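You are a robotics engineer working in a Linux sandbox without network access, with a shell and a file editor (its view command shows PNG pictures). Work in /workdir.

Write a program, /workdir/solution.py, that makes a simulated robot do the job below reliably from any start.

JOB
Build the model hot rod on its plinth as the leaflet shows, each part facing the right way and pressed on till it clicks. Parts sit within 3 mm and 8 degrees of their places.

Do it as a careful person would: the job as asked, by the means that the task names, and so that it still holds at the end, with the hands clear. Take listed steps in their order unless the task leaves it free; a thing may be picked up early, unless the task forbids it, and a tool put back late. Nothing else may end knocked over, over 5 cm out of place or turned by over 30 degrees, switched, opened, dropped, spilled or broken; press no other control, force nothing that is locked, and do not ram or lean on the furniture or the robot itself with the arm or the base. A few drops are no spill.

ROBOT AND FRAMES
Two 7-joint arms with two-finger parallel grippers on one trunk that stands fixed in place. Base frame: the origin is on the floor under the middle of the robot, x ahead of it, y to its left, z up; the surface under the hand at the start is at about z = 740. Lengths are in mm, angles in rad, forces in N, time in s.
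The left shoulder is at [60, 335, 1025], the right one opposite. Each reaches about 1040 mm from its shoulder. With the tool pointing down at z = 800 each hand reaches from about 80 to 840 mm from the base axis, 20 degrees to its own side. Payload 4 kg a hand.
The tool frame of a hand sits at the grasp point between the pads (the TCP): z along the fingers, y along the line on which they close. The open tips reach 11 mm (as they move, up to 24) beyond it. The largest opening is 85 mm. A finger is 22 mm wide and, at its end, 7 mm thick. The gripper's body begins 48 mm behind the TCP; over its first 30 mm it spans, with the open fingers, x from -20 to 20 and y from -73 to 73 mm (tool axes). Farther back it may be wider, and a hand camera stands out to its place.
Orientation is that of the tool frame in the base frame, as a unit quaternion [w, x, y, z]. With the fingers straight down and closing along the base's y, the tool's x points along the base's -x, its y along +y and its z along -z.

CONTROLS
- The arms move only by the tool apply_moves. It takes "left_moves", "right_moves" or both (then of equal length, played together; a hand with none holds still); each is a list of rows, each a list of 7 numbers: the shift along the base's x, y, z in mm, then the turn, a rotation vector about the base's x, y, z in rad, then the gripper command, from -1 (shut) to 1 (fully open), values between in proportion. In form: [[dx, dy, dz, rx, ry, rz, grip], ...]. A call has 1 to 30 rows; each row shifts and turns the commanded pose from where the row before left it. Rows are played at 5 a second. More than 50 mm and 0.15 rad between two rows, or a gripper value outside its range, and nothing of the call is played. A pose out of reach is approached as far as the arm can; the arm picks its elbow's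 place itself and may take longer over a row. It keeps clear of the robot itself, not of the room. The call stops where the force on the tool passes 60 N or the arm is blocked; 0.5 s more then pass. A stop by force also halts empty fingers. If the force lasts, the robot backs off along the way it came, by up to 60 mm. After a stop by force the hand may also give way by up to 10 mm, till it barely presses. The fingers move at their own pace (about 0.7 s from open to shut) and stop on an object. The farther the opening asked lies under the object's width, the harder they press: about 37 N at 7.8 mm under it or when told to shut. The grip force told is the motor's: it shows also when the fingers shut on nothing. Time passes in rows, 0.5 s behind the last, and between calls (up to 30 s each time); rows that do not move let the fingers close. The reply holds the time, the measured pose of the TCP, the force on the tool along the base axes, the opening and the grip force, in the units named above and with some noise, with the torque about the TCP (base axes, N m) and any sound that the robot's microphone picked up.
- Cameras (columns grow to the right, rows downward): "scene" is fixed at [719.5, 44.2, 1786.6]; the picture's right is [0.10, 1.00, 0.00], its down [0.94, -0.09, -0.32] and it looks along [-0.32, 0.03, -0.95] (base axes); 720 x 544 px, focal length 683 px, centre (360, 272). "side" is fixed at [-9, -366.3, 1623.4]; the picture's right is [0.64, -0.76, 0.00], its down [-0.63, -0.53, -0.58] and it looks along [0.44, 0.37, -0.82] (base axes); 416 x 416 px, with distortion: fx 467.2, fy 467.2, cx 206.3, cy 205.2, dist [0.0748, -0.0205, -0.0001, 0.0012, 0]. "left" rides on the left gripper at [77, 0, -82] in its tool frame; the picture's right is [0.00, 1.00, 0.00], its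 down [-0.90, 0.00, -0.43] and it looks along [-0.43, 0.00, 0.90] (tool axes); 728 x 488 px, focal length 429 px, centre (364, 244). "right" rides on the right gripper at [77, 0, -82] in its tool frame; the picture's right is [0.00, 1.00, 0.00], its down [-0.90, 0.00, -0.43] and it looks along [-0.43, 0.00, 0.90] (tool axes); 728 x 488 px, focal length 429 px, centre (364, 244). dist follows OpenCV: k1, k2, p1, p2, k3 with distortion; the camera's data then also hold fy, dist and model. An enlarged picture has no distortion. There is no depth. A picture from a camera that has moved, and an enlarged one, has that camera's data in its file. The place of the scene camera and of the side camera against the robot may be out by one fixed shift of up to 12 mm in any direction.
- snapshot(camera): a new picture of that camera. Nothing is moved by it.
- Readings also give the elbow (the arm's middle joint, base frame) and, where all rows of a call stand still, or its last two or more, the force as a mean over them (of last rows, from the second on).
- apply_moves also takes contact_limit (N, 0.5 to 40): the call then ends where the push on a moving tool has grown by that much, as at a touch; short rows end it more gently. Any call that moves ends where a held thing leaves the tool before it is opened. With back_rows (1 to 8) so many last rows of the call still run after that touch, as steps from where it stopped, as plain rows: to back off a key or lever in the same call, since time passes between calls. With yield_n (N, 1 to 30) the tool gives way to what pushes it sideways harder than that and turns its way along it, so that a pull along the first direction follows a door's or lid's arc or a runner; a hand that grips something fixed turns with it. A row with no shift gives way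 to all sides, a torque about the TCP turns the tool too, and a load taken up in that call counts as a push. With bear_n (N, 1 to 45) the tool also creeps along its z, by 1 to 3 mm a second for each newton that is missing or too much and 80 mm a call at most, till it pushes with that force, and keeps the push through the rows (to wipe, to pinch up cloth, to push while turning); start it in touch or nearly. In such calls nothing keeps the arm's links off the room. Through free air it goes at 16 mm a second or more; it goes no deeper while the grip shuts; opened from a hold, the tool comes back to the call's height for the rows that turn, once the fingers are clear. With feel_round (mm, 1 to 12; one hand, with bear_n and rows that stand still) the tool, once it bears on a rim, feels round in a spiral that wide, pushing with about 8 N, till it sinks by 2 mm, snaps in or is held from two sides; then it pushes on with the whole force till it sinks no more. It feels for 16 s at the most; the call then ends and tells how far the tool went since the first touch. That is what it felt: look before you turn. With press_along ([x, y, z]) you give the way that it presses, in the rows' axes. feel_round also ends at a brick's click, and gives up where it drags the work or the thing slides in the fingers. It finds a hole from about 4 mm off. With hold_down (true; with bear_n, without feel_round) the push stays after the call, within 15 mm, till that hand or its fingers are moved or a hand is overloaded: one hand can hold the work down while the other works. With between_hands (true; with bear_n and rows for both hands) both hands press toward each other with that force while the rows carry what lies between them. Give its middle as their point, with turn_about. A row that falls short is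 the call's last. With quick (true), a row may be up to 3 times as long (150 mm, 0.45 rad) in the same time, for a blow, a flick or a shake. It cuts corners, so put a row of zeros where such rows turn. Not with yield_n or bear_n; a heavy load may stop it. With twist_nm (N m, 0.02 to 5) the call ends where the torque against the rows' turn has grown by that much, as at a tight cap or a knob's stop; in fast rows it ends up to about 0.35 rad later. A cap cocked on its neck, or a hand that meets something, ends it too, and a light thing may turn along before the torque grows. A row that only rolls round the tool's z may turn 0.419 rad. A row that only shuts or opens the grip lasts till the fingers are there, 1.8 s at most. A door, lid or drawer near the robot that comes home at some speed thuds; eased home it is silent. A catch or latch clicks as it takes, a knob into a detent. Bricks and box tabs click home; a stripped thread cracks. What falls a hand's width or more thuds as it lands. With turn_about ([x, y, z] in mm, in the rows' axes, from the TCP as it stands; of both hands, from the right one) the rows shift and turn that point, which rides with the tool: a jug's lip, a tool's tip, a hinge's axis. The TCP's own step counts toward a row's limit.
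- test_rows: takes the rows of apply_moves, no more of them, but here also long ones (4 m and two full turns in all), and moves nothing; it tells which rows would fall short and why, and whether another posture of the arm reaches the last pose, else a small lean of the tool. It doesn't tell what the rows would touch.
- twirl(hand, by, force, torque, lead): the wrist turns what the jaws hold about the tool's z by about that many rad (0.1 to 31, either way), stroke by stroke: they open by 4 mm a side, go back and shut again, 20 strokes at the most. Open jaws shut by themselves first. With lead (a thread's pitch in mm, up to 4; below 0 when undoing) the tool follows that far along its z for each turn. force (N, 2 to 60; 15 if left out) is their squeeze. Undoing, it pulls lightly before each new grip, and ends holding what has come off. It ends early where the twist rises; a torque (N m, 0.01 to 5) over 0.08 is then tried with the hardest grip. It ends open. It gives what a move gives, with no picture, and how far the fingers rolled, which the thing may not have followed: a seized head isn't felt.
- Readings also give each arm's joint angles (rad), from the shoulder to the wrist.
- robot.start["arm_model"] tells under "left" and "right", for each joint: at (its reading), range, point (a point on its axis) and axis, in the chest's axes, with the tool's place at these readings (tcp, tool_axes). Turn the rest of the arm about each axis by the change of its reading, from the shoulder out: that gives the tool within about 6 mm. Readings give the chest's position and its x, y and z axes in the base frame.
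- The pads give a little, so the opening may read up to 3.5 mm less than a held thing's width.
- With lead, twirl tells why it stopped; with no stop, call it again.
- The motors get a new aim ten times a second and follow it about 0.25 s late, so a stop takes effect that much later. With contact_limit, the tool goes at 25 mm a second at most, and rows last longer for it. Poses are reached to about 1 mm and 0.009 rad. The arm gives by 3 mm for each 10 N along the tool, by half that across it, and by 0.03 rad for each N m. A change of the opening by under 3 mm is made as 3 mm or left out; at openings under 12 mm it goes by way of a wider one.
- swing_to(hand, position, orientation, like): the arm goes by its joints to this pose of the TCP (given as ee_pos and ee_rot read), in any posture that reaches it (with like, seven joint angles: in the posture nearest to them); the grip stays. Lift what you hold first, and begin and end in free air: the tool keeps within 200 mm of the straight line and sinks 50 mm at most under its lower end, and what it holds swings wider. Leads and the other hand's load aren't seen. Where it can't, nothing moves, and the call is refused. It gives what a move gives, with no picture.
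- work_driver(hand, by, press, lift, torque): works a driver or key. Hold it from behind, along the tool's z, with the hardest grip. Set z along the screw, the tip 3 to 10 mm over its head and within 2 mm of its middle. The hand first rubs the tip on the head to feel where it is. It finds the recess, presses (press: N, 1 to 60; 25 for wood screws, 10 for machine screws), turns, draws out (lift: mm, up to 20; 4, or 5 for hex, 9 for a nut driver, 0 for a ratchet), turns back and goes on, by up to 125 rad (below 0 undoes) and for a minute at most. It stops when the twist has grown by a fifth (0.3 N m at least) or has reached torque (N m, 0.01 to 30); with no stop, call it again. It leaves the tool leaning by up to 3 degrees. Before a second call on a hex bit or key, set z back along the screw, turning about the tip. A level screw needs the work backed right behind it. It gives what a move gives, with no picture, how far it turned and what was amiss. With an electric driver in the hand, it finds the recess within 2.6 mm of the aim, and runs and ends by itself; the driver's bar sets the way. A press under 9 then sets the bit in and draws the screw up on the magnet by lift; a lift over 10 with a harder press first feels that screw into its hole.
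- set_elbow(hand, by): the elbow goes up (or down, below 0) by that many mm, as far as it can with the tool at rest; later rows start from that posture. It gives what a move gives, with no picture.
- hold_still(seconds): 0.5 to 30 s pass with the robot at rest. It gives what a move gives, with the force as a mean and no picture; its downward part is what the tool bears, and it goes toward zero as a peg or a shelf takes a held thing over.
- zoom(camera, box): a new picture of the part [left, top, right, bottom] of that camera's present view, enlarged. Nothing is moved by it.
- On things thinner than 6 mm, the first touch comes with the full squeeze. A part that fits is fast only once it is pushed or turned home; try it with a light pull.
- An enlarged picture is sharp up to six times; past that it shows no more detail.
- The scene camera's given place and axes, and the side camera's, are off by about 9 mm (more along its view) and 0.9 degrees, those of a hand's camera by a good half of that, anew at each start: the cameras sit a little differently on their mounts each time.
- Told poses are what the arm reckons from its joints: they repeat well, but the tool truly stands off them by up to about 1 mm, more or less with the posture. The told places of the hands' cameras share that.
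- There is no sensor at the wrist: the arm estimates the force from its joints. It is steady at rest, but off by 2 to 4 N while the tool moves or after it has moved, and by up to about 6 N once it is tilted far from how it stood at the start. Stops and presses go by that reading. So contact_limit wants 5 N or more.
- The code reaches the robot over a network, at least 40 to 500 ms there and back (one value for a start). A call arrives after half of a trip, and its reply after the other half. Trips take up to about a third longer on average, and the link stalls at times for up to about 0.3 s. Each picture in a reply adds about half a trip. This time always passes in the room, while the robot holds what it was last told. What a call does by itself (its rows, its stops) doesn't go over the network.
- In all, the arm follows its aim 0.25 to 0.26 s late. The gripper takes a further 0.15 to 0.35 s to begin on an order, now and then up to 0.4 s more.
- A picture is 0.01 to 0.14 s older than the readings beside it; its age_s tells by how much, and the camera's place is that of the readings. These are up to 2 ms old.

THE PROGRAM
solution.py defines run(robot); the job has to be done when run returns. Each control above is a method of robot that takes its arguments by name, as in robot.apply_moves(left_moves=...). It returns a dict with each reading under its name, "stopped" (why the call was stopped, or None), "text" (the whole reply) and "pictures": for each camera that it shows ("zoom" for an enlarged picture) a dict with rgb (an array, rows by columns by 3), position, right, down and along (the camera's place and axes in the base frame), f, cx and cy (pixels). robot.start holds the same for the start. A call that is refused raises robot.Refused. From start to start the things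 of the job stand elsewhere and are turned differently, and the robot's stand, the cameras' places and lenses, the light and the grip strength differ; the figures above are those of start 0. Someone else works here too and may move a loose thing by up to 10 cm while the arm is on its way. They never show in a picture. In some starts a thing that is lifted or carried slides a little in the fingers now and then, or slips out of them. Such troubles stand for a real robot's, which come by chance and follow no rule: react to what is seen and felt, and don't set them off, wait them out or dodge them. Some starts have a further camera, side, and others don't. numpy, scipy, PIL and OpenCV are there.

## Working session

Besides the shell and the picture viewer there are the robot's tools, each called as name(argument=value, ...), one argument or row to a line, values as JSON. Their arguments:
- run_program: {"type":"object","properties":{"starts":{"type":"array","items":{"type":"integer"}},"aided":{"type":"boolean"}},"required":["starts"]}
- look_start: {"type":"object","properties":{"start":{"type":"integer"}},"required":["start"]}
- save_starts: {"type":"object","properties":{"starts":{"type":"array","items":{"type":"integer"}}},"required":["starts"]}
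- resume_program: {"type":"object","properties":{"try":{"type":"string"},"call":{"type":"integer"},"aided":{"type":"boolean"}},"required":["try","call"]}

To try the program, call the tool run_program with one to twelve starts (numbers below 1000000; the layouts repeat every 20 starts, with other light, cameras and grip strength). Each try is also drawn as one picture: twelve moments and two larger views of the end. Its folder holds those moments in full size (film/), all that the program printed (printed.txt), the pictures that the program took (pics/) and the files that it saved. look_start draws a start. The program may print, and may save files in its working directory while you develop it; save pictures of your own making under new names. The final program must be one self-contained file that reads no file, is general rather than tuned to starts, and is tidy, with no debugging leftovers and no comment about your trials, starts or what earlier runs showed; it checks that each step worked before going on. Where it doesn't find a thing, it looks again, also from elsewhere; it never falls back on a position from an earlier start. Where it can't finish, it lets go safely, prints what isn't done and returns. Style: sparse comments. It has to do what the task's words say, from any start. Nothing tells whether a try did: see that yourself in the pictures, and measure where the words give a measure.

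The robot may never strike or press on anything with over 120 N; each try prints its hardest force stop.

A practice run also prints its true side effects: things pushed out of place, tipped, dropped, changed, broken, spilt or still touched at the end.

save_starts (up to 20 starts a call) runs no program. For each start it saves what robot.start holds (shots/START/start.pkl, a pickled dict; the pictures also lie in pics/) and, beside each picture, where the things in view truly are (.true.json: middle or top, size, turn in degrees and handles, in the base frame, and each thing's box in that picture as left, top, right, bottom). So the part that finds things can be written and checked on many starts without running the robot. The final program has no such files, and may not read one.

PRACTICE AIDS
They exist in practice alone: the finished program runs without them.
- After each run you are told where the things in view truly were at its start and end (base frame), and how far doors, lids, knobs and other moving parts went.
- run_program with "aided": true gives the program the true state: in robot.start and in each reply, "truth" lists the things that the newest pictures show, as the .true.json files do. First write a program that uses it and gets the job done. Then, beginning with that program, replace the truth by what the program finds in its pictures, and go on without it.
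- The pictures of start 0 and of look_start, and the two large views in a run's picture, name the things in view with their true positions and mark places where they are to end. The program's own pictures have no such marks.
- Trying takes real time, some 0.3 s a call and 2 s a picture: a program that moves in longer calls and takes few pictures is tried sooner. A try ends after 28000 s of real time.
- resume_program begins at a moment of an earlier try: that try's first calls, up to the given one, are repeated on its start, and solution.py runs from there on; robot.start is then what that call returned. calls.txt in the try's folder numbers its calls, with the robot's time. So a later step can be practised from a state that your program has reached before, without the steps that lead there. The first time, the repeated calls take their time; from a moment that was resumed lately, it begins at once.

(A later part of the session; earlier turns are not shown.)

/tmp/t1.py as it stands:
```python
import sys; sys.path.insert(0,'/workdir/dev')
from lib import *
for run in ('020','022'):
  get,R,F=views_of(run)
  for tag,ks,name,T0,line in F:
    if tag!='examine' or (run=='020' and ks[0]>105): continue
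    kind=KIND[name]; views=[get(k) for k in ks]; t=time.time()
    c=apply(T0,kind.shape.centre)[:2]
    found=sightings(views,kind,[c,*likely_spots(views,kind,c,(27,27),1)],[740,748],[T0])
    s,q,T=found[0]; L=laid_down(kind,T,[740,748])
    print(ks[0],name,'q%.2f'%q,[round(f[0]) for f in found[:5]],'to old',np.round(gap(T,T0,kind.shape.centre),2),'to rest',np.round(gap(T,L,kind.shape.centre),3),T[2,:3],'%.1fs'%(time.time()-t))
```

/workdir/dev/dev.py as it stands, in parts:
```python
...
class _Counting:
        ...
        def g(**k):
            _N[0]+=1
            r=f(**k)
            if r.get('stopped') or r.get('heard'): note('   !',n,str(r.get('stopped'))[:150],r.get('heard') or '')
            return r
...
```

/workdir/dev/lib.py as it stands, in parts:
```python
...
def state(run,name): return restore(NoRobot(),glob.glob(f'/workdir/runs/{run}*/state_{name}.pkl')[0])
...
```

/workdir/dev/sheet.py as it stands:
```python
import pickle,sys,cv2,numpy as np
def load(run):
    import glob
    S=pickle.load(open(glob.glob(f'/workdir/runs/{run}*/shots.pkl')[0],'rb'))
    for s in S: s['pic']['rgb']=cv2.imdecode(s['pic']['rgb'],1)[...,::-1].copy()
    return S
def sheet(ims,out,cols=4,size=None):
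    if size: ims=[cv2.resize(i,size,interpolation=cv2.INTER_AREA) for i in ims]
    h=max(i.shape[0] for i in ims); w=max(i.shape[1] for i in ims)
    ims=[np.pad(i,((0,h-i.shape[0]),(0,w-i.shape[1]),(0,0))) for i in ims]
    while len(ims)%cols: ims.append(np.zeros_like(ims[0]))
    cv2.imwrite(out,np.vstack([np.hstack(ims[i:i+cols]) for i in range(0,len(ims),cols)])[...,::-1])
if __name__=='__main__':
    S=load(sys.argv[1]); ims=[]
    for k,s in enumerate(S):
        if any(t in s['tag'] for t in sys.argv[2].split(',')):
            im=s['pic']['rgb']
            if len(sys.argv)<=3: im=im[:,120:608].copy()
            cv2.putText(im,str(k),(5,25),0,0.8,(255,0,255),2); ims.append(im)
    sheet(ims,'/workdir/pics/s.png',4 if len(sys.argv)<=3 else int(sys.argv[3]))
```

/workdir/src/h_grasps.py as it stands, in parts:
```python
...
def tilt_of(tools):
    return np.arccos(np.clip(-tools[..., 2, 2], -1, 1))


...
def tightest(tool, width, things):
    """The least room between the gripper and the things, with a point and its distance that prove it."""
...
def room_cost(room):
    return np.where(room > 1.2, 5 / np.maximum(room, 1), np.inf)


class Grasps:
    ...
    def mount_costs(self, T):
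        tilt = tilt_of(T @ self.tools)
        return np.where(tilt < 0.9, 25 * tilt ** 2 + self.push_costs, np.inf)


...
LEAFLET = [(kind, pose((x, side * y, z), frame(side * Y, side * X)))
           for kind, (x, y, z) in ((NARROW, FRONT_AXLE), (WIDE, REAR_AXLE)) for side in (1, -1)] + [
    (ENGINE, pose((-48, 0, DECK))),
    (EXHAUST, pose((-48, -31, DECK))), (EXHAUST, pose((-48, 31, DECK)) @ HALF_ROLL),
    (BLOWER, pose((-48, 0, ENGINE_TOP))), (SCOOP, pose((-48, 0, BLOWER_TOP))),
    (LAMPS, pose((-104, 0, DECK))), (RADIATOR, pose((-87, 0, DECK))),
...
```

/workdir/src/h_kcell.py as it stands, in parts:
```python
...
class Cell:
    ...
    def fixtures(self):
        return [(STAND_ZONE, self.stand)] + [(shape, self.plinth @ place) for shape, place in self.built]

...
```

```bash
cd /workdir; cat dev/dev.py dev/xr.py dev/lib.py dev/from.sh dev/lg.sh dev/sf.py dev/t1.py; ls runs | tail -12; ls start0/pics shots | head -40
```

```text
import pickle as _pk, time as _time, os as _os
_REC=[]; _IMS=[]; _T0=_time.time(); _CELL=[None]; _N=[0]
def _fmt(x):
    if isinstance(x,np.ndarray) and x.shape==(4,4): return str(x[:3,3].round(1))+str(np.degrees(turn_vector(x[:3,:3])).round(0))
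    if isinstance(x,np.ndarray): return str(x.round(2) if x.size and abs(x).max()<3 else x.round(1))
    if isinstance(x,(list,tuple)): return '('+' '.join(map(_fmt,x))+')'
    if isinstance(x,(float,np.floating)): return '%.2f'%x
    return str(x)
def note(*a,show=None):
    c=_CELL[0]; line=' '.join(map(_fmt,a))
    with open('log.txt','a') as f: f.write('%d t%.0f r%.0f v%d '%(_N[0],c.reading['time_s'] if c else 0,_time.time()-_T0,len(_REC))+line+'\n')
    if show is not None:
        with open('fits.pkl','ab') as f: _pk.dump((a[0],[v.number for v in show[0]],next((k.name for k in EASIEST_FIRST if k.shape is show[1]),'car'),show[2],line),f)
_look=Hand.look
def _rec_look(self,*a,**k):
    v=_look(self,*a,**k); R=v.told[:3,:3]; c=self.cell
    r=dict(tag='',hand=self.name,tool=v.tool,opening=self.opening,corr=self.correction.copy(),time=c.reading['time_s'],wood=self.wood,other=(self.other.T,self.other.opening),
        held=(self.held.kind.name if self.held else None,self.hold),plinth=c.plinth,built=len(c.built),
        pic=dict(rgb=cv2.imencode('.jpg',v.rgb[...,::-1],[1,95])[1],position=v.told[:3,3],right=R[:,0],down=R[:,1],along=R[:,2],f=v.f,cx=v.middle[0]+.5,cy=v.middle[1]+.5))
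    with open('views.pkl','ab') as f: _pk.dump(r,f)
    v.number=len(_REC); _REC.append(0)
    return v
Hand.look=_rec_look
class _Counting:
    def __init__(s,r,start=None): s._r=r; s.start=start or r.start; s.Refused=r.Refused
    def __getattr__(s,n):
        f=getattr(s._r,n)
        def g(**k):
            _N[0]+=1
            r=f(**k)
            if r.get('stopped') or r.get('heard'): note('   !',n,str(r.get('stopped'))[:150],r.get('heard') or '')
            return r
        return g
def _state(c):
    st={k:v for k,v in c.robot.start.items() if k!='pictures'}
    st['pictures']={h:dict(c.robot.start['pictures'][h],rgb=np.zeros_like(c.robot.start['pictures'][h]['rgb'])) for h in HANDS}
    return dict(start=st,n=_N[0],plinth=c.plinth,stand=c.stand,mats=c.mats,boards=[(s is MAT,T) for s,T in c.boards],built=len(c.built),
        parts=[(EASIEST_FIRST.index(p.kind),p.T,p.last_seen,p.sure) for p in c.parts],
        hands={n:(h.correction,h.wood,h.command,c.parts.index(h.held) if h.held else None,h.hold,getattr(h,'width',0)) for n,h in c.hands.items()},reading={k:v for k,v in c.reading.items() if k!='pictures'})
def checkpoint(c,name):
    _pk.dump(_state(c),open(f'state_{name}.pkl','wb')); note('== checkpoint',name)
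def restore(robot,path):
    S=_pk.load(open(path,'rb')); now=robot.start
    c=Cell(_Counting(robot,S['start'])); c.reading=now or S['reading']; _N[0]=S['n']; _CELL[0]=c
    c.plinth,c.stand,c.mats=S['plinth'],S['stand'],S['mats']; c.boards=[(MAT if m else RACK,T) for m,T in S['boards']]
    c.built+=[(k.shape,T) for k,T in LEAFLET[:S['built']-1]]; c.car=Assembly(c.built); c.parts=[]; c.clicks=S['built']-1
    for k,T,seen,sure in S['parts']:
        p=Part(EASIEST_FIRST[k]); p.T,p.last_seen,p.sure=T,seen,sure; c.parts.append(p)
    for n,(corr,wood,cmd,held,hold,w) in S['hands'].items():
        h=c.hands[n]; h.correction,h.wood,h.command,h.hold,h.width=corr,wood,cmd,hold,w; h.held=None if held is None else c.parts[held]
    return c
def fresh(robot):
    c=_CELL[0]=Cell(_Counting(robot)); return c

FROM=None
_run,_survey,_build,_Cell=run,survey,build,Cell
def survey(c):
    if not FROM: _survey(c); checkpoint(c,'m0'); print('unseen',[p.kind.name for p in c.parts if p.T is None])
def build(c,kind,place):
    n=next(i for i,s in enumerate(LEAFLET) if s[1] is place)
    if n>=len(c.built)-1: _build(c,kind,place); checkpoint(c,'m%d'%(n+1))
def run(robot):
    global Cell
    c=restore(robot,FROM) if FROM else fresh(robot)
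    Cell=lambda r:c
    _run(robot)
import sys,glob,pickle,os,time,json
sys.path.insert(0,'/workdir/dev')
from sheet import load,sheet
for _f in sorted(glob.glob('/workdir/src/*.py')): exec(compile(open(_f).read(),_f,'exec'))
def note(*a,show=None): print(*[round(x,2) if isinstance(x,float) else x for x in a])
np.set_printoptions(precision=2,suppress=True,linewidth=200)
def overlay(view,items,crop=None,size=None,label='',flip=False):
    im=(255*(view.rgb/255.)**0.8).astype('u1')
    pts=[]
    for shape,T in items:
        k=visible_edges(view,shape,T); P=apply(T,shape.edge_points[k]); t=shape.tangents[k]@T[:3,:3].T*shape.lengths[k,None]*0.3
        pts.append((view.project(P-t)[0],view.project(P+t)[0]))
    s=1; o=np.zeros(2)
    if crop is not None:
        uv=view.project(np.vstack([apply(T,sh.corners) for sh,T in items]))[0]; c=(uv.min(0)+uv.max(0))/2; r=(uv.max(0)-uv.min(0)).max()/2*crop
        s=size/2/r; o=c-r
        im=cv2.warpAffine(im,np.array([[s,0,-o[0]*s],[0,s,-o[1]*s]]),(size,size),flags=cv2.INTER_LINEAR)
    for A,B in pts:
        for a,b in zip((A-o)*s*16,(B-o)*s*16): cv2.line(im,tuple(a.astype(int).tolist()),tuple(b.astype(int).tolist()),(0,255,60),1,cv2.LINE_AA,4)
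    if flip: im=im[::-1,::-1].copy()
    cv2.putText(im,label,(4,16),0,0.5,(255,0,255),1,cv2.LINE_AA)
    return im
def yawpose(p,deg): return pose(p,turn(Z*np.radians(deg)))
class H_:
    def __init__(s,name): s.name=name; s.correction=np.eye(4); s.wood=np.array([127.,100,76])
def loadv(run,tags=None):
    S=load(run); hands={h:H_(h) for h in HANDS}; out=[]
    for k,s in enumerate(S):
        if tags and not any(s['tag'].startswith(t) for t in tags): continue
        im=s['pic']['rgb']
        if im.shape[1]>800: s['pic']['rgb']=stitched([[im[:488,:728],im[:488,728:]],[im[488:,:728],im[488:,728:]]])
        v=View(s['pic'],s['corr']); v.hand=hands[s['hand']]; v.tool=s['tool']; v.tag=s['tag']; v.number=k; v.rec=s
        v.blockers=[(fingers(round(s['opening'])),s['tool'])]; out.append(v)
    return out,hands
def pp(T): return str(T[:3,3].round(1))+str(np.degrees(turn_vector(T[:3,:3])).round(2))
def ortho(v,T,O,U,V,ur,vr,k=8,grid=5,label=''):
    u=np.arange(ur[0],ur[1],1/k); w=np.arange(vr[1],vr[0],-1/k)
    P=np.array(O,float)+u[None,:,None]*np.array(U,float)+w[:,None,None]*np.array(V,float)
    im=sample(v.rgb,v.project(apply(T,P))[0]); im=(255*(im/255.)**0.8).astype('u1'); g=im.copy()
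    for a in np.arange(np.ceil(ur[0]/grid)*grid,ur[1],grid):
        x=int(round((a-ur[0])*k)); cv2.line(g,(x,0),(x,9999),(0,255,255),1)
    for a in np.arange(np.ceil(vr[0]/grid)*grid,vr[1],grid):
        y=int(round((vr[1]-a)*k)); cv2.line(g,(0,y),(9999,y),(0,255,255),1)
    im=cv2.addWeighted(im,0.7,g,0.3,0)
    for a in np.arange(np.ceil(ur[0]/grid/2)*grid*2,ur[1],grid*2): cv2.putText(im,f'{a:.0f}',(int((a-ur[0])*k)-8,12),0,0.4,(255,255,0),1)
    for a in np.arange(np.ceil(vr[0]/grid/2)*grid*2,vr[1],grid*2): cv2.putText(im,f'{a:.0f}',(0,int((vr[1]-a)*k)+4),0,0.4,(255,255,0),1)
    cv2.putText(im,label,(30,im.shape[0]-6),0,0.5,(255,0,255),1)
    return im
class Cc: pass
def scene(st):
    """calibrated mat views of a start, by side, and the layout"""
    f=f'/workdir/dev/scene{st}.pkl'
    run={6:'010',0:'010'}.get(st,RUNS.get(st,'011'))+f'_start{st}'
    V,H=loadv(run)
    if not os.path.exists(f):
        views=V[:6]; c=Cc()
        g=sweep(views, CHASSIS, (480, 40), (240, 330), np.arange(0, 360, 4), 4); T=best_of((rough_support(views,CHASSIS,T),T) for T in g)[1]
        g=sweep(views, STAND, T[:2, 3] + (190, 0), (130, 200), np.arange(-24, 25, 3), 4); S=best_of((rough_support(views,STAND,T),T) for T in g)[1]
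        c.plinth=calibrate([v for v in V[6:] if v.tag!='mat' and v.size[0]>800],T)[0]
        for v in V: v.T=v.told@v.hand.correction
        c.stand=best_fit(views,STAND,[S])[1]; c.boards=[]
        for side in (1,-1):
            M=find_board(c,views,MAT,c.plinth[:2,3]+(20,290*side),(130,150),np.arange(-9,10,3))
            vs=[v for v in V if v.tag=='mat' and (v.hand.name=='left')==(side>0)]
            if edge_support(vs,MAT,M)[1]>1000: M=best_fit(vs,MAT,[M])[1]
            c.boards.append((MAT,M))
            c.boards.append((RACK,find_board(c,vs+views,RACK,M[:2,3]+(-175,0),(60,130),np.arange(-36,37,4))))
        pickle.dump(dict(plinth=c.plinth,stand=c.stand,boards=[T for _,T in c.boards],corr={h:H[h].correction for h in H}),open(f,'wb'))
    L=pickle.load(open(f,'rb')); c=Cc(); c.plinth,c.stand=L['plinth'],L['stand']; c.boards=list(zip((MAT,RACK,MAT,RACK),L['boards'])); c.parts=[]
    for v in V: v.T=v.told@L['corr'][v.hand.name]
    c.views={h:[v for v in V if v.tag=='mat' and v.hand.name==h] for h in HANDS}; c.mats=dict(zip(HANDS,L['boards'][::2]))
    for h in HANDS:
        g=table_grid(c.plinth[:2,3],(120,400),10); px=[on_grid(v,v.softened,g,TABLE)[on_grid(v,v.free,g,TABLE)>0] for v in V[:6] if v.hand.name==h]
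        H[h].wood=np.median(np.vstack(px),0)
    c.truth={}
    for j in glob.glob(f'/workdir/shots/{st%20}/pics/*.true.json'):
        for t in json.load(open(j))['things']: c.truth[(t['name'],tuple(t['centre']))]=t
    c.truth=list(c.truth.values())
    return c
RUNS={}
_src=open('/workdir/dev/dev.py').read()
exec(_src[_src.index('class _Counting'):_src.index('def checkpoint')]); exec(_src[_src.index('def restore'):]); import pickle as _pk; _N=[0]; _CELL=[None]
class NoRobot:
    start=None; Refused=RuntimeError
def state(run,name): return restore(NoRobot(),glob.glob(f'/workdir/runs/{run}*/state_{name}.pkl')[0])
def _all(f):
    out=[]
    with open(f,'rb') as h:
        while True:
            try: out.append(pickle.load(h))
            except EOFError: return out
def views_of(run):
    d=glob.glob(f'/workdir/runs/{run}*')[0]; R=_all(d+'/views.pkl') if os.path.exists(d+'/views.pkl') else []; cache={}
    def get(k):
        if k not in cache:
            s=R[k]; v=View(dict(s['pic'],rgb=cv2.imdecode(s['pic']['rgb'],1)[...,::-1]),s['corr']); v.hand=H_(s['hand']); v.hand.correction=s['corr']
            if s['wood'] is not None: v.hand.wood=s['wood']
            v.tool=s['tool']; v.rec=s; v.number=k
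            v.blockers=[(fingers(round(s['opening'])),s['tool']),(gripper(round(s['other'][1])),s['other'][0])]; cache[k]=v
        return cache[k]
    return get,R,(_all(d+'/fits.pkl') if os.path.exists(d+'/fits.pkl') else [])
KIND={k.name:k for k in EASIEST_FIRST}
@lru_cache(None)
def car_of(n): return Assembly([(CHASSIS,np.eye(4))]+[(k.shape,T) for k,T in LEAFLET[:n-1]])
def grid_of(ims,cols,out):
    h,w=ims[0].shape[:2]; ims=ims+[np.zeros_like(ims[0])]*(-len(ims)%cols)
    cv2.imwrite(out,np.vstack([np.hstack(ims[i:i+cols]) for i in range(0,len(ims),cols)])[...,::-1])
#!/bin/bash
# usage: from.sh run state
f=$(ls /workdir/runs/$1*/state_$2.pkl); echo "FROM='$f'" > /tmp/from.py; /workdir/mk.sh /workdir/dev/xr.py /tmp/from.py $3; grep "checkpoint $2\$" $(dirname $f)/log.txt; echo $f
#!/bin/bash
# usage: lg.sh run [pattern]
grep -v '! apply_moves.*the force on the tool changed by as much' /workdir/runs/$1*/log.txt | sed 's/  */ /g; s/\[ /[/g; s/\. / /g; s/\.\]/]/g' | cut -c1-${W:-200} | grep -E "${2:-.}"
# show fits: sf.py run regex [size] [cols] [from] [to]
import sys,re; sys.path.insert(0,'/workdir/dev')
from lib import *
get,R,F=views_of(sys.argv[1]); size=int(sys.argv[3]) if len(sys.argv)>3 else 320; cols=int(sys.argv[4]) if len(sys.argv)>4 else 4
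a=int(sys.argv[5]) if len(sys.argv)>5 else 0; b=int(sys.argv[6]) if len(sys.argv)>6 else 9999
ims=[]
for tag,ks,name,T,line in F:
    if re.search(sys.argv[2],line+' '+name):
        for k in ks:
            if a<=k<=b:
                v=get(k); sh=KIND[name].shape if name!='car' else car_of(v.rec['built'])
                if name=='car': ims.append(cv2.resize(overlay(v,[(sh,T)],label=f'{k} car'),(size*3//2,size))[:,size//4:size//4+size])
                else: ims.append(overlay(v,[(sh,T)],float(os.environ.get('CROP',1.4)),size,f'{k} {tag} {name}'))
print(len(ims)); grid_of(ims[:40],cols,'/workdir/pics/sf.png')
import sys; sys.path.insert(0,'/workdir/dev')
from lib import *
c=state('025_start4','m9'); k,place=LEAFLET[9]; g=k.grasps; M=c.plinth@place
mc=g.mount_costs(M); things=c.fixtures()
for w,idx in g.by_width:
    idx=[i for i in idx if np.isfinite(mc[i])]; idx.sort(key=lambda i:mc[i]+g.costs[i]); print('width',w,len(idx))
    for i in idx[:60:6]:
        r=tightest(M@g.tools[i],g.widths[i],things); print('   ',g.tools[i][:3,3].round(1),g.tools[i][:3,2].round(2),'cost %.1f %.1f'%(g.costs[i],mc[i]),'room %.1f'%r[0],apply(inverse(c.plinth),r[1]).round(0))
print([(f[0].round(2),round(f[1],2)) for f in k.faces],k.shape.centre)
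023_start1
023_start2
023_start3
023_start4
024_start1
024_start2
024_start3
024_start4
025_start1
025_start2
025_start3
025_start4
shots:
0
1
10
11
12
13
14
15
16
17
18
19
2
3
4
5
6
7
8
9

start0/pics:
000_left.json
000_left.png
000_right.json
000_right.png
000_scene.json
000_scene.png
000_side.json
000_side.png
```

```bash
cd /workdir; cat src/a_geometry.py | sed -n 1,307p
```

```text
"""Builds the model hot rod on its plinth, in the order of the leaflet.

Every part is modelled as a union of convex pieces. The hand cameras are calibrated on the
chassis, parts are located by fitting their edges to several pictures, and a part that lies
the wrong way up is turned over on the table. Lengths are in mm; poses are 4x4.
"""
import itertools
from contextlib import suppress
from copy import copy
from functools import cached_property, lru_cache

import cv2
import numpy as np
from scipy.sparse import csr_matrix
from scipy.sparse.csgraph import dijkstra
from scipy.spatial import ConvexHull, cKDTree
from scipy.spatial.transform import Rotation

X, Y, Z = np.eye(3)
HANDS = ('left', 'right')


# ---------------------------------------------------------------- geometry

def unit(v):
    v = np.asarray(v, float)
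    return v / np.maximum(np.linalg.norm(v, axis=-1, keepdims=True), 1e-12)


def turn(vector):
    return cv2.Rodrigues(np.asarray(vector, float))[0]


def turn_vector(R):
    return Rotation.from_matrix(R).as_rotvec()


def pose(p=(0, 0, 0), R=np.eye(3)):
    T = np.eye(4)
    T[:3, :3], T[:3, 3] = R, p
    return T


def inverse(T):
    return pose(-T[:3, :3].T @ T[:3, 3], T[:3, :3].T)


def apply(T, points):
    return np.asarray(points, float) @ T[:3, :3].T + T[:3, 3]


def shifted(T, by):
    return pose(T[:3, 3] + by, T[:3, :3])


def nudged(T, step, pivot):
    """T shifted by step[:3] and turned by step[3:] about the pivot, in the outer frame."""
    R = turn(step[3:])
    return pose(pivot + step[:3] - R @ pivot, R) @ T


def gap(A, B, point=(0, 0, 0)):
    """Distance at a point of the body, and angle, between two of its poses."""
    cos = (np.trace(A[:3, :3].T @ B[:3, :3]) - 1) / 2
    return np.linalg.norm(apply(A, point) - apply(B, point)), np.arccos(np.clip(cos, -1, 1))


def frame(z, y):
    """Axes with this z, and a y as near to the given one as can be."""
    z = unit(z)
    x = unit(np.cross(y, z))
    return np.stack([x, np.cross(z, x), z], axis=-1)


def across(v):
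    return unit(np.cross(v, X if abs(v[0]) < 0.8 * np.linalg.norm(v) else Y))


def sphere_points(n):
    k = np.arange(n) + 0.5
    z, a = 1 - 2 * k / n, np.pi * (1 + 5 ** 0.5) * k
    return np.c_[np.sqrt(1 - z * z) * np.cos(a), np.sqrt(1 - z * z) * np.sin(a), z]


def box(x, y, z):
    """Corners of a box; a single number stands for the span from -it to +it."""
    spans = [(-s, s) if np.isscalar(s) else s for s in (x, y, z)]
    return np.array(list(itertools.product(*spans)), float)


def circle(centre, axis, radius, n=16):
    u = across(axis)
    a = np.arange(n)[:, None] * 2 * np.pi / n
    return np.asarray(centre) + radius * (np.cos(a) * u + np.sin(a) * np.cross(unit(axis), u))


def lathe(origin, axis, profile, n=16):
    return np.vstack([circle(np.asarray(origin) + at * unit(axis), axis, r, n) for at, r in profile])


def rod(a, b, radius, n=16):
    axis = np.subtract(b, a)
    return lathe(a, axis, [(0, radius), (np.linalg.norm(axis), radius)], n)


def tube(path, radius, n=12):
    """Convex pieces of a pipe with mitred bends."""
    path = np.asarray(path, float)
    way = unit(np.diff(path, axis=0))
    mitres = unit(np.vstack([way[:1], way[:-1] + way[1:], way[-1:]]))
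    pieces = []
    for k, along in enumerate(way):
        ring = circle((0, 0, 0), along, radius, n)
        pieces.append(np.vstack([path[j] + ring - np.outer(ring @ mitres[j] / (along @ mitres[j]), along)
                                 for j in (k, k + 1)]))
    return pieces


def mirrored(points):
    """The points (x, y, z) together with (x, -y, z)."""
    points = np.asarray(points, float)
    return np.vstack([points, points * [1, -1, 1]])


def peg(x, y, z, half_x, half_y):
    return np.vstack([box(half_x, half_y, (0, 4.1)), box(half_x - 0.9, half_y - 0.9, (4.1, 5))]) + [x, y, z]


def panel(x, y, z):
    """The corners, in order, of a box that is flat in one of its spans."""
    corners = box(x, y, z)
    flat = np.ptp(corners, axis=0).argmin()
    return corners.reshape(2, 2, 2, 3).take(0, flat).reshape(4, 3)[[0, 1, 3, 2]]


def socket(half_x, half_y):
    return 'any', panel(half_x, half_y, 0)


class Solid:
    """A union of convex pieces, each given by its corner points."""

    def __init__(self, pieces):
        self.pieces = [np.asarray(p, float) for p in pieces]
        self.hulls = [ConvexHull(p) for p in self.pieces]
        planes = [h.equations[np.unique(h.equations.round(3) + 0.0, axis=0, return_index=True)[1]]
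                  for h in self.hulls]
        self.planes = [p.astype(np.float32) for p in planes]
        self.all_planes = np.vstack(self.planes)
        self.starts = np.cumsum([0] + [len(p) for p in planes[:-1]])
        self.corners = np.vstack(self.pieces)
        self.low, self.high = self.corners.min(0), self.corners.max(0)
        self.centre = (self.low + self.high) / 2
        self.radius = np.linalg.norm(self.corners - self.centre, axis=1).max()
        self.middles = np.array([(p.min(0) + p.max(0)) / 2 for p in self.pieces])
        self.radii = np.array([np.linalg.norm(p - m, axis=1).max() for p, m in zip(self.pieces, self.middles)])
        self.opaque = np.ones(len(self.pieces), bool)

    @cached_property
    def outermost(self):
        return self.corners[ConvexHull(self.corners).vertices]

    def piece_distances(self, points):
        """For each piece and point, how far outside the point is (below 0 inside)."""
        heights = self.all_planes[:, :3] @ np.asarray(points, np.float32).T + self.all_planes[:, 3:]
        return np.maximum.reduceat(heights, self.starts, axis=0)

    def distance(self, points):
        return self.piece_distances(points).min(0)

    def hides(self, points, eye, skin=0.12):
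        """Whether the solid stands between each point and the eye."""
        rays = eye - points
        to_middles = self.middles - eye
        reach = to_middles @ unit(rays).T
        near = self.opaque[:, None] & ((to_middles ** 2).sum(1)[:, None] - reach ** 2 < self.radii[:, None] ** 2)
        hidden = np.zeros(len(points), bool)
        starts, rays = points.astype(np.float32), rays.astype(np.float32)
        for planes, candidates in zip(self.planes, near):
            k = np.flatnonzero(candidates & ~hidden)
            if len(k):
                slope = planes[:, :3] @ rays[k].T + 1e-9
                t = -(planes[:, :3] @ starts[k].T + planes[:, 3:] + skin) / slope
                enter = np.where(slope < 0, t, 0).max(0, initial=0)
                hidden[k] = enter < np.where(slope > 0, t, 1).min(0, initial=1)
        return hidden

    def spans(self, points, way):
        """Where the lines through the points along a way first enter and last leave the solid."""
        first, last = np.full(len(points), np.inf), np.full(len(points), -np.inf)
        for planes in self.planes:
            slope = planes[:, :3] @ way + 1e-9
            t = -(points @ planes[:, :3].T + planes[:, 3]) / slope
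            enter, leave = t[:, slope < 0].max(1), t[:, slope > 0].min(1)
            hit = enter < leave
            first[hit], last[hit] = np.minimum(first, enter)[hit], np.maximum(last, leave)[hit]
        return first, last

    def hull_edges(self):
        """(piece, corner, corner, normal, normal) for each edge of each piece."""
        for i, h in enumerate(self.hulls):
            normals = h.equations[:, :3]
            for f, k in zip(*np.nonzero(h.neighbors > np.arange(len(normals))[:, None])):
                g = h.neighbors[f, k]
                if normals[f] @ normals[g] < 0.9995:
                    a, b = np.delete(h.simplices[f], k)
                    yield i, a, b, normals[f], normals[g]

    def surface(self, step):
        """Evenly spread points of the outer surface, their normals and their pieces."""
        points, normals, owners = [], [], []
        for i, (h, corners) in enumerate(zip(self.hulls, self.pieces)):
            triangles = corners[h.simplices]
            sides = triangles[:, 1:] - triangles[:, :1]
            area = np.linalg.norm(np.cross(sides[:, 0], sides[:, 1]), axis=1) / 2
            n = int(area.sum() / step ** 2 * 5) + 8
            rng = np.random.default_rng(i)
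            f = rng.choice(len(area), n, p=area / area.sum())
            uv = rng.random((n, 2))
            uv = np.where(uv.sum(1, keepdims=True) > 1, 1 - uv, uv)
            points.append(triangles[f, 0] + np.einsum('nk,nkj->nj', uv, sides[f]))
            normals.append(h.equations[f, :3])
            owners.append(np.full(n, i))
        points, normals, owners = np.vstack(points), np.vstack(normals), np.concatenate(owners)
        keep = thinned(points, step)
        keep = keep[self.distance(points[keep] + 0.1 * normals[keep]) > 0]
        return points[keep], normals[keep], owners[keep]


def thinned(points, step):
    cells = np.floor(points / step).astype(np.int64) + 2 ** 19
    return np.unique(cells @ [2 ** 40, 2 ** 20, 1], return_index=True)[1]


class Shape(Solid):
    """A solid with paint, and with points along the edges that a picture can show."""

    def __init__(self, painted, decals=(), step=1.5):
        super().__init__([piece for _, piece in painted])
        self.paints = np.array([paint for paint, _ in painted], object)
        self.step, self.opaque = step, self.paints != 'glass'
        outlines = [outline for _, outline in decals]
        self.nodes = np.vstack([self.corners, *outlines])
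        first = np.cumsum([0] + [len(p) for p in self.pieces])
        edges = [(first[i] + a, first[i] + b, i, n, m) for i, a, b, n, m in self.hull_edges()]
        at = first[-1]
        for outline in outlines:
            edges += [(at + k, at + (k + 1) % len(outline), -1, X, -X) for k in range(len(outline))]
            at += len(outline)
        a, b, owner, n1, n2 = (np.array(v) for v in zip(*edges))
        length = np.linalg.norm(self.nodes[b] - self.nodes[a], axis=1)
        count = np.maximum(np.round(length / step), 1).astype(int)
        k = np.repeat(np.arange(len(a)), count)
        t = (np.concatenate([np.arange(c) for c in count]) + 0.5) / count[k]
        points = self.nodes[a[k]] * (1 - t[:, None]) + self.nodes[b[k]] * t[:, None]
        tangents = unit(self.nodes[b[k]] - self.nodes[a[k]])
        crease = (n1[k] * n2[k]).sum(1) < np.cos(0.6)
        keep = (self.piece_distances(points)[self.opaque].min(0) > -0.1) & (self.opaque[owner[k]] | (owner[k] < 0))
        keep &= ~(crease & self.is_seam(points, tangents) & (owner[k] >= 0))
        k = k[keep]
        self.edge_points, self.tangents, self.crease = points[keep], tangents[keep], crease[keep]
        self.faces, self.lengths, self.edge_owner = (n1[k], n2[k]), (length / count)[k], owner[k]
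        self.anchors = a[k], b[k], t[keep]
        self.spots, self.spot_normals, owners = self.surface(1.3 * step)
        self.spot_paints = self.paints[owners]
        for paint, outline in decals:
            if paint:
                normal = unit(np.cross(outline[1] - outline[0], outline[2] - outline[0]))
                slab = Solid([np.vstack([outline - 0.3 * normal, outline + 0.3 * normal])])
                self.spot_paints[slab.distance(self.spots) < 0] = paint

    def is_seam(self, points, tangents):
        """Where two pieces of one paint meet flush, or a pipe goes on, there is no edge to see."""
        u = unit(np.cross(tangents, [0.53, 0.71, 0.46]))
        v = np.cross(tangents, u)
        inside = np.array([self.piece_distances(points + 0.2 * (np.cos(a) * u + np.sin(a) * v)) < 0
                           for a in np.arange(12) * np.pi / 6]) & self.opaque[:, None]
        touched, filled = inside.any(0), inside.any(1).sum(0)
        paints = sum(touched[self.paints == paint].any(0).astype(int) for paint in set(self.paints))
        return (filled == 12) | ((touched.sum(0) > 1) & (abs(filled - 6) <= 1) & (paints == 1))

    def seen_edges(self, eye):
        """Indices of the edge points that show from the eye (given in the shape's frame)."""
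        rays = eye - self.edge_points
        a, b = ((rays * n).sum(1) > 0 for n in self.faces)
        k = np.flatnonzero((a != b) | (self.crease & a))
        k = k[abs((unit(rays[k]) * self.tangents[k]).sum(1)) < 0.96]
        return k[~self.hides(self.edge_points[k], eye)]

    def seen_spots(self, eye):
        """Indices of the surface points that show from the eye, and the area that each stands for."""
        facing = (unit(eye - self.spots) * self.spot_normals).sum(1)
        k = np.flatnonzero(facing > 0.1)
        k = k[~self.hides(self.spots[k], eye)]
        return k, facing[k] * (1.15 * self.step) ** 2


class Assembly(Shape):
    """Shapes, each in its place, as one."""

    def __init__(self, placed):
        Solid.__init__(self, [apply(T, piece) for shape, T in placed for piece in shape.pieces])
        self.edge_points = np.vstack([apply(T, shape.edge_points) for shape, T in placed])
        self.tangents = np.vstack([shape.tangents @ T[:3, :3].T for shape, T in placed])
        self.faces = [np.vstack([shape.faces[k] @ T[:3, :3].T for shape, T in placed]) for k in (0, 1)]
        for name in ('crease', 'lengths', 'opaque'):
            setattr(self, name, np.concatenate([getattr(shape, name) for shape, _ in placed]))
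```

```bash
cd /workdir; ls -t pics | head -60 | tr '\n' ' '; cat > dev/t2.py <<'E'
import sys; sys.path.insert(0,'/workdir/dev')
from lib import *
c=state('025_start4','m9'); k,place=LEAFLET[9]; g=k.grasps; M=c.plinth@place
mc=g.mount_costs(M); things=c.fixtures()
tilt=tilt_of(M@g.tools)
for w,idx in g.by_width:
  print('width',w,len(idx))
  for a in np.unique(tilt[idx].round(2)):
    if a>1.1: continue
    j=[i for i in idx if abs(tilt[i]-a)<0.006]; j.sort(key=lambda i:g.costs[i]+g.push_costs[i])
    rs=[(tightest(M@g.tools[i],g.widths[i],things)[0],i) for i in j[:80:2]]
    ok=[(g.costs[i]+g.push_costs[i]+room_cost(r),r,i) for r,i in rs]
    b=min(ok); r,i=max(rs) if not np.isfinite(b[0]) else b[1:]
    print('   tilt',a,len(j),g.tools[i][:3,3].round(1),g.tools[i][:3,2].round(2),'cost %.1f push %.1f'%(g.costs[i],g.push_costs[i]),'room %.1f'%r)
print([(f[0].round(2),round(f[1],2)) for f in k.faces],k.shape.centre)
E
python3 dev/t2.py; grep -n "def resting" -A28 src/*.py | head -70
```

```text
sf.png w1.png w3.png w2.png s.png s1.png hands.png leaf2.png leaf1.png leaf0.png scenes1.png scenes0.png width 11.0 30050
   tilt 0.0 456 [-0.  -2.4 24.6] [ 0. -0. -1.] cost 2.5 push 0.1 room -5.9
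   tilt 0.13 1052 [-0.   7.8 19.4] [ 0.   -0.13 -0.99] cost 2.0 push 0.2 room -6.2
   tilt 0.26 1108 [-0.   4.7 14.7] [ 0.   -0.26 -0.97] cost 1.7 push 0.0 room -6.1
   tilt 0.39 1164 [ -0.  -11.4  18.3] [ 0.    0.38 -0.92] cost 1.8 push 0.2 room -4.3
   tilt 0.4 582 [-0.  12.2 13.9] [ 0.   -0.38 -0.92] cost 1.9 push 0.3 room -3.0
   tilt 0.52 532 [-0.  -9.1 17. ] [ 0.    0.5  -0.87] cost 1.7 push 0.1 room -3.0
   tilt 0.53 532 [-0.  15.4 13.4] [ 0.   -0.5  -0.87] cost 2.1 push 0.3 room -3.0
   tilt 0.65 536 [ -0.  -16.5  13.4] [ 0.    0.61 -0.79] cost 2.1 push 0.2 room -3.0
   tilt 0.66 536 [-0.  15.3 11.9] [ 0.   -0.61 -0.79] cost 2.1 push 0.2 room -3.0
   tilt 0.78 502 [-0.  -6.  21.8] [ 0.    0.71 -0.71] cost 2.2 push 0.1 room -3.0
   tilt 0.79 502 [-0.  16.3 21.9] [ 0.   -0.71 -0.71] cost 2.1 push 0.3 room -3.0
   tilt 0.91 450 [ -0.  -11.1  24.2] [ 0.    0.79 -0.61] cost 2.6 push 0.0 room -2.5
   tilt 0.92 450 [-0.  11.1 24.2] [ 0.   -0.79 -0.61] cost 2.6 push 0.0 room -2.4
   tilt 1.04 428 [ -0.  -10.4  21.4] [ 0.    0.87 -0.5 ] cost 2.5 push 0.0 room -36.1
   tilt 1.05 856 [-0.  14.  15.2] [ 0.   -0.87 -0.5 ] cost 1.7 push 0.1 room -3.0
width 13.0 148
width 14.0 2896
width 21.0 3650
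   tilt 0.39 32 [-22.6  -0.   17.7] [ 0.38  0.   -0.92] cost 8.0 push 0.8 room -1.8
   tilt 0.52 68 [-24.8  -0.   16.8] [ 0.5   0.   -0.87] cost 7.7 push 0.8 room -0.6
   tilt 0.65 94 [-26.2  -0.   14.2] [ 0.61  0.   -0.79] cost 7.3 push 0.8 room -1.2
   tilt 0.66 72 [26.4 -0.  19.2] [-0.61  0.   -0.79] cost 8.1 push 0.8 room -6.2
   tilt 0.78 50 [-27.8  -0.   14.3] [ 0.71  0.   -0.71] cost 9.5 push 0.8 room 0.6
   tilt 0.79 126 [-25.9  -0.   12.4] [ 0.71  0.   -0.71] cost 5.9 push 0.5 room -2.1
   tilt 0.92 150 [-26.3  -0.    9.6] [ 0.79  0.   -0.61] cost 5.4 push 0.5 room -3.2
   tilt 1.05 180 [-26.2  -0.    6.6] [ 0.87  0.   -0.5 ] cost 5.0 push 0.4 room -4.0
width 57.0 1536
   tilt 0.0 32 [ 5.3 -0.  32.4] [ 0.  0. -1.] cost 5.4 push 0.5 room 3.8
   tilt 0.13 22 [-8.8 -0.  34.9] [-0.13  0.   -0.99] cost 7.2 push 0.4 room 7.1
   tilt 0.26 112 [ 0.8 -0.  32.8] [ 0.26  0.   -0.97] cost 4.8 push 0.5 room 6.6
   tilt 0.39 110 [-1.2 -0.  34.7] [ 0.38  0.   -0.92] cost 5.4 push 0.5 room 9.1
   tilt 0.52 52 [-8.9 -0.  34.7] [ 0.5   0.   -0.87] cost 9.7 push 0.6 room 11.5
   tilt 0.65 90 [-6.1 -0.  34. ] [ 0.61  0.   -0.79] cost 5.2 push 0.5 room 9.1
   tilt 0.66 52 [-0.6 -0.  35.8] [-0.61  0.   -0.79] cost 6.4 push 0.6 room 1.8
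   tilt 0.79 22 [ 2.1 -0.  35.2] [-0.71  0.   -0.71] cost 6.4 push 0.6 room -2.5
   tilt 0.92 78 [-9.9 -0.  32.3] [ 0.79  0.   -0.61] cost 5.4 push 0.5 room 7.3
   tilt 1.05 78 [-22.5  -0.   14.6] [ 0.87  0.   -0.5 ] cost 6.4 push 0.6 room 5.9
width 58.0 12324
   tilt 0.0 320 [-5.3 -0.  25.6] [ 0.  0. -1.] cost 3.4 push 0.5 room 0.1
   tilt 0.13 726 [-3.8 -0.  24.4] [ 0.13  0.   -0.99] cost 3.3 push 0.5 room -1.3
   tilt 0.26 712 [-5.9 -0.  24. ] [ 0.26  0.   -0.97] cost 3.2 push 0.5 room 0.1
   tilt 0.39 726 [-6.2 -0.  23.8] [ 0.38  0.   -0.92] cost 3.2 push 0.5 room 1.2
   tilt 0.52 726 [-8.  -0.  22.7] [ 0.5   0.   -0.87] cost 3.2 push 0.5 room 1.7
   tilt 0.65 726 [-8.9 -0.  23.3] [ 0.61  0.   -0.79] cost 3.3 push 0.5 room 2.9
   tilt 0.66 308 [ 0.8 -0.  26.1] [-0.61  0.   -0.79] cost 3.5 push 0.5 room -5.2
   tilt 0.78 396 [-12.4  -0.   21.2] [ 0.71  0.   -0.71] cost 3.4 push 0.5 room 3.4
   tilt 0.79 682 [-9.  -0.  22.7] [ 0.71  0.   -0.71] cost 3.3 push 0.5 room 2.0
   tilt 0.92 638 [-10.9  -0.   22. ] [ 0.79  0.   -0.61] cost 3.3 push 0.5 room 2.0
   tilt 1.05 616 [-10.5  -0.   21.8] [ 0.87  0.   -0.5 ] cost 3.3 push 0.5 room 0.3
[(array([-1., -0., -0.]), np.float64(0.25)), (array([1., 0., 0.]), np.float64(0.29)), (array([0., 0., 1.]), np.float64(0.49))] [ 0.   0.  11.3]
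src/g_search.py:16:def resting_faces(shape):
src/g_search.py-17-    """The part's upward direction in each stable way of lying, and the angle at which it would topple."""
src/g_search.py-18-    inner = np.random.default_rng(0).uniform(shape.low, shape.high, (20000, 3))
src/g_search.py-19-    weight = inner[shape.distance(inner) < 0].mean(0)
src/g_search.py-20-    hull, found = ConvexHull(shape.corners), []
src/g_search.py-21-    sides = np.diff(shape.corners[hull.simplices], axis=1)
src/g_search.py-22-    for plane in hull.equations[np.argsort(-np.linalg.norm(np.cross(sides[:, 0], sides[:, 1]), axis=1))]:
src/g_search.py-23-        if all(plane[:3] @ up > -0.985 for up, _ in found):
src/g_search.py-24-            local = (shape.corners - weight) @ frame(plane[:3], across(plane[:3]))
src/g_search.py-25-            height = local[:, 2].max()
src/g_search.py-26-            margin = -ConvexHull(local[local[:, 2] > height - 0.15, :2], qhull_options='QJ').equations[:, 2].max()
src/g_search.py-27-            if margin > 0.3:
src/g_search.py-28-                found.append((-plane[:3], np.arctan2(margin, height)))
src/g_search.py-29-    return found
src/g_search.py-30-
src/g_search.py-31-
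src/g_search.py:32:def resting(shape, R):
src/g_search.py-33-    """The pose of a shape, so turned, that touches the floor under the origin."""
src/g_search.py-34-    return pose(-R @ shape.centre * [1, 1, 0] - Z * (shape.corners @ R[2]).min(), R)
src/g_search.py-35-
src/g_search.py-36-
src/g_search.py-37-def laid_down(kind, T, floors):
src/g_search.py-38-    """The stable pose on one of the floors that is nearest to T."""
src/g_search.py-39-    up = max((T[:3, :3] @ up for up, _ in kind.faces), key=lambda up: up[2])
src/g_search.py-40-    lying = resting(kind.shape, turn(unit(np.cross(up, Z)) * np.arccos(min(up[2], 1))) @ T[:3, :3])
src/g_search.py-41-    x, y, z = apply(T, kind.shape.centre) - apply(lying, kind.shape.centre)
src/g_search.py-42-    return shifted(lying, (x, y, min(floors, key=lambda floor: abs(floor - z))))
src/g_search.py-43-
src/g_search.py-44-
src/g_search.py-45-class Templates:
src/g_search.py-46-    """What a shape shows from each of many directions, as a fixed number of edge and surface points."""
src/g_search.py-47-    EDGES, SPOTS = 64, 24
src/g_search.py-48-
src/g_search.py-49-    def __init__(self, shape):
src/g_search.py-50-        self.shape = shape
src/g_search.py-51-        edges, spots, self.weights = [], [], []
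src/g_search.py-52-        for sight in SIGHTS:
src/g_search.py-53-            eye = shape.centre + 400 * sight
src/g_search.py-54-            k = shape.seen_edges(eye)
src/g_search.py-55-            lengths = np.cumsum(shape.lengths[k] * np.linalg.norm(np.cross(shape.tangents[k], sight), axis=1))
src/g_search.py-56-            edges.append(k[np.searchsorted(lengths, (np.arange(self.EDGES) + 0.5) / self.EDGES * lengths[-1])])
src/g_search.py-57-            k, areas = shape.seen_spots(eye)
src/g_search.py-58-            areas = np.cumsum(areas)
src/g_search.py-59-            spots.append(k[np.searchsorted(areas, (np.arange(self.SPOTS) + 0.5) / self.SPOTS * areas[-1])])
src/g_search.py-60-            self.weights.append(np.r_[[lengths[-1] / self.EDGES] * self.EDGES,
```

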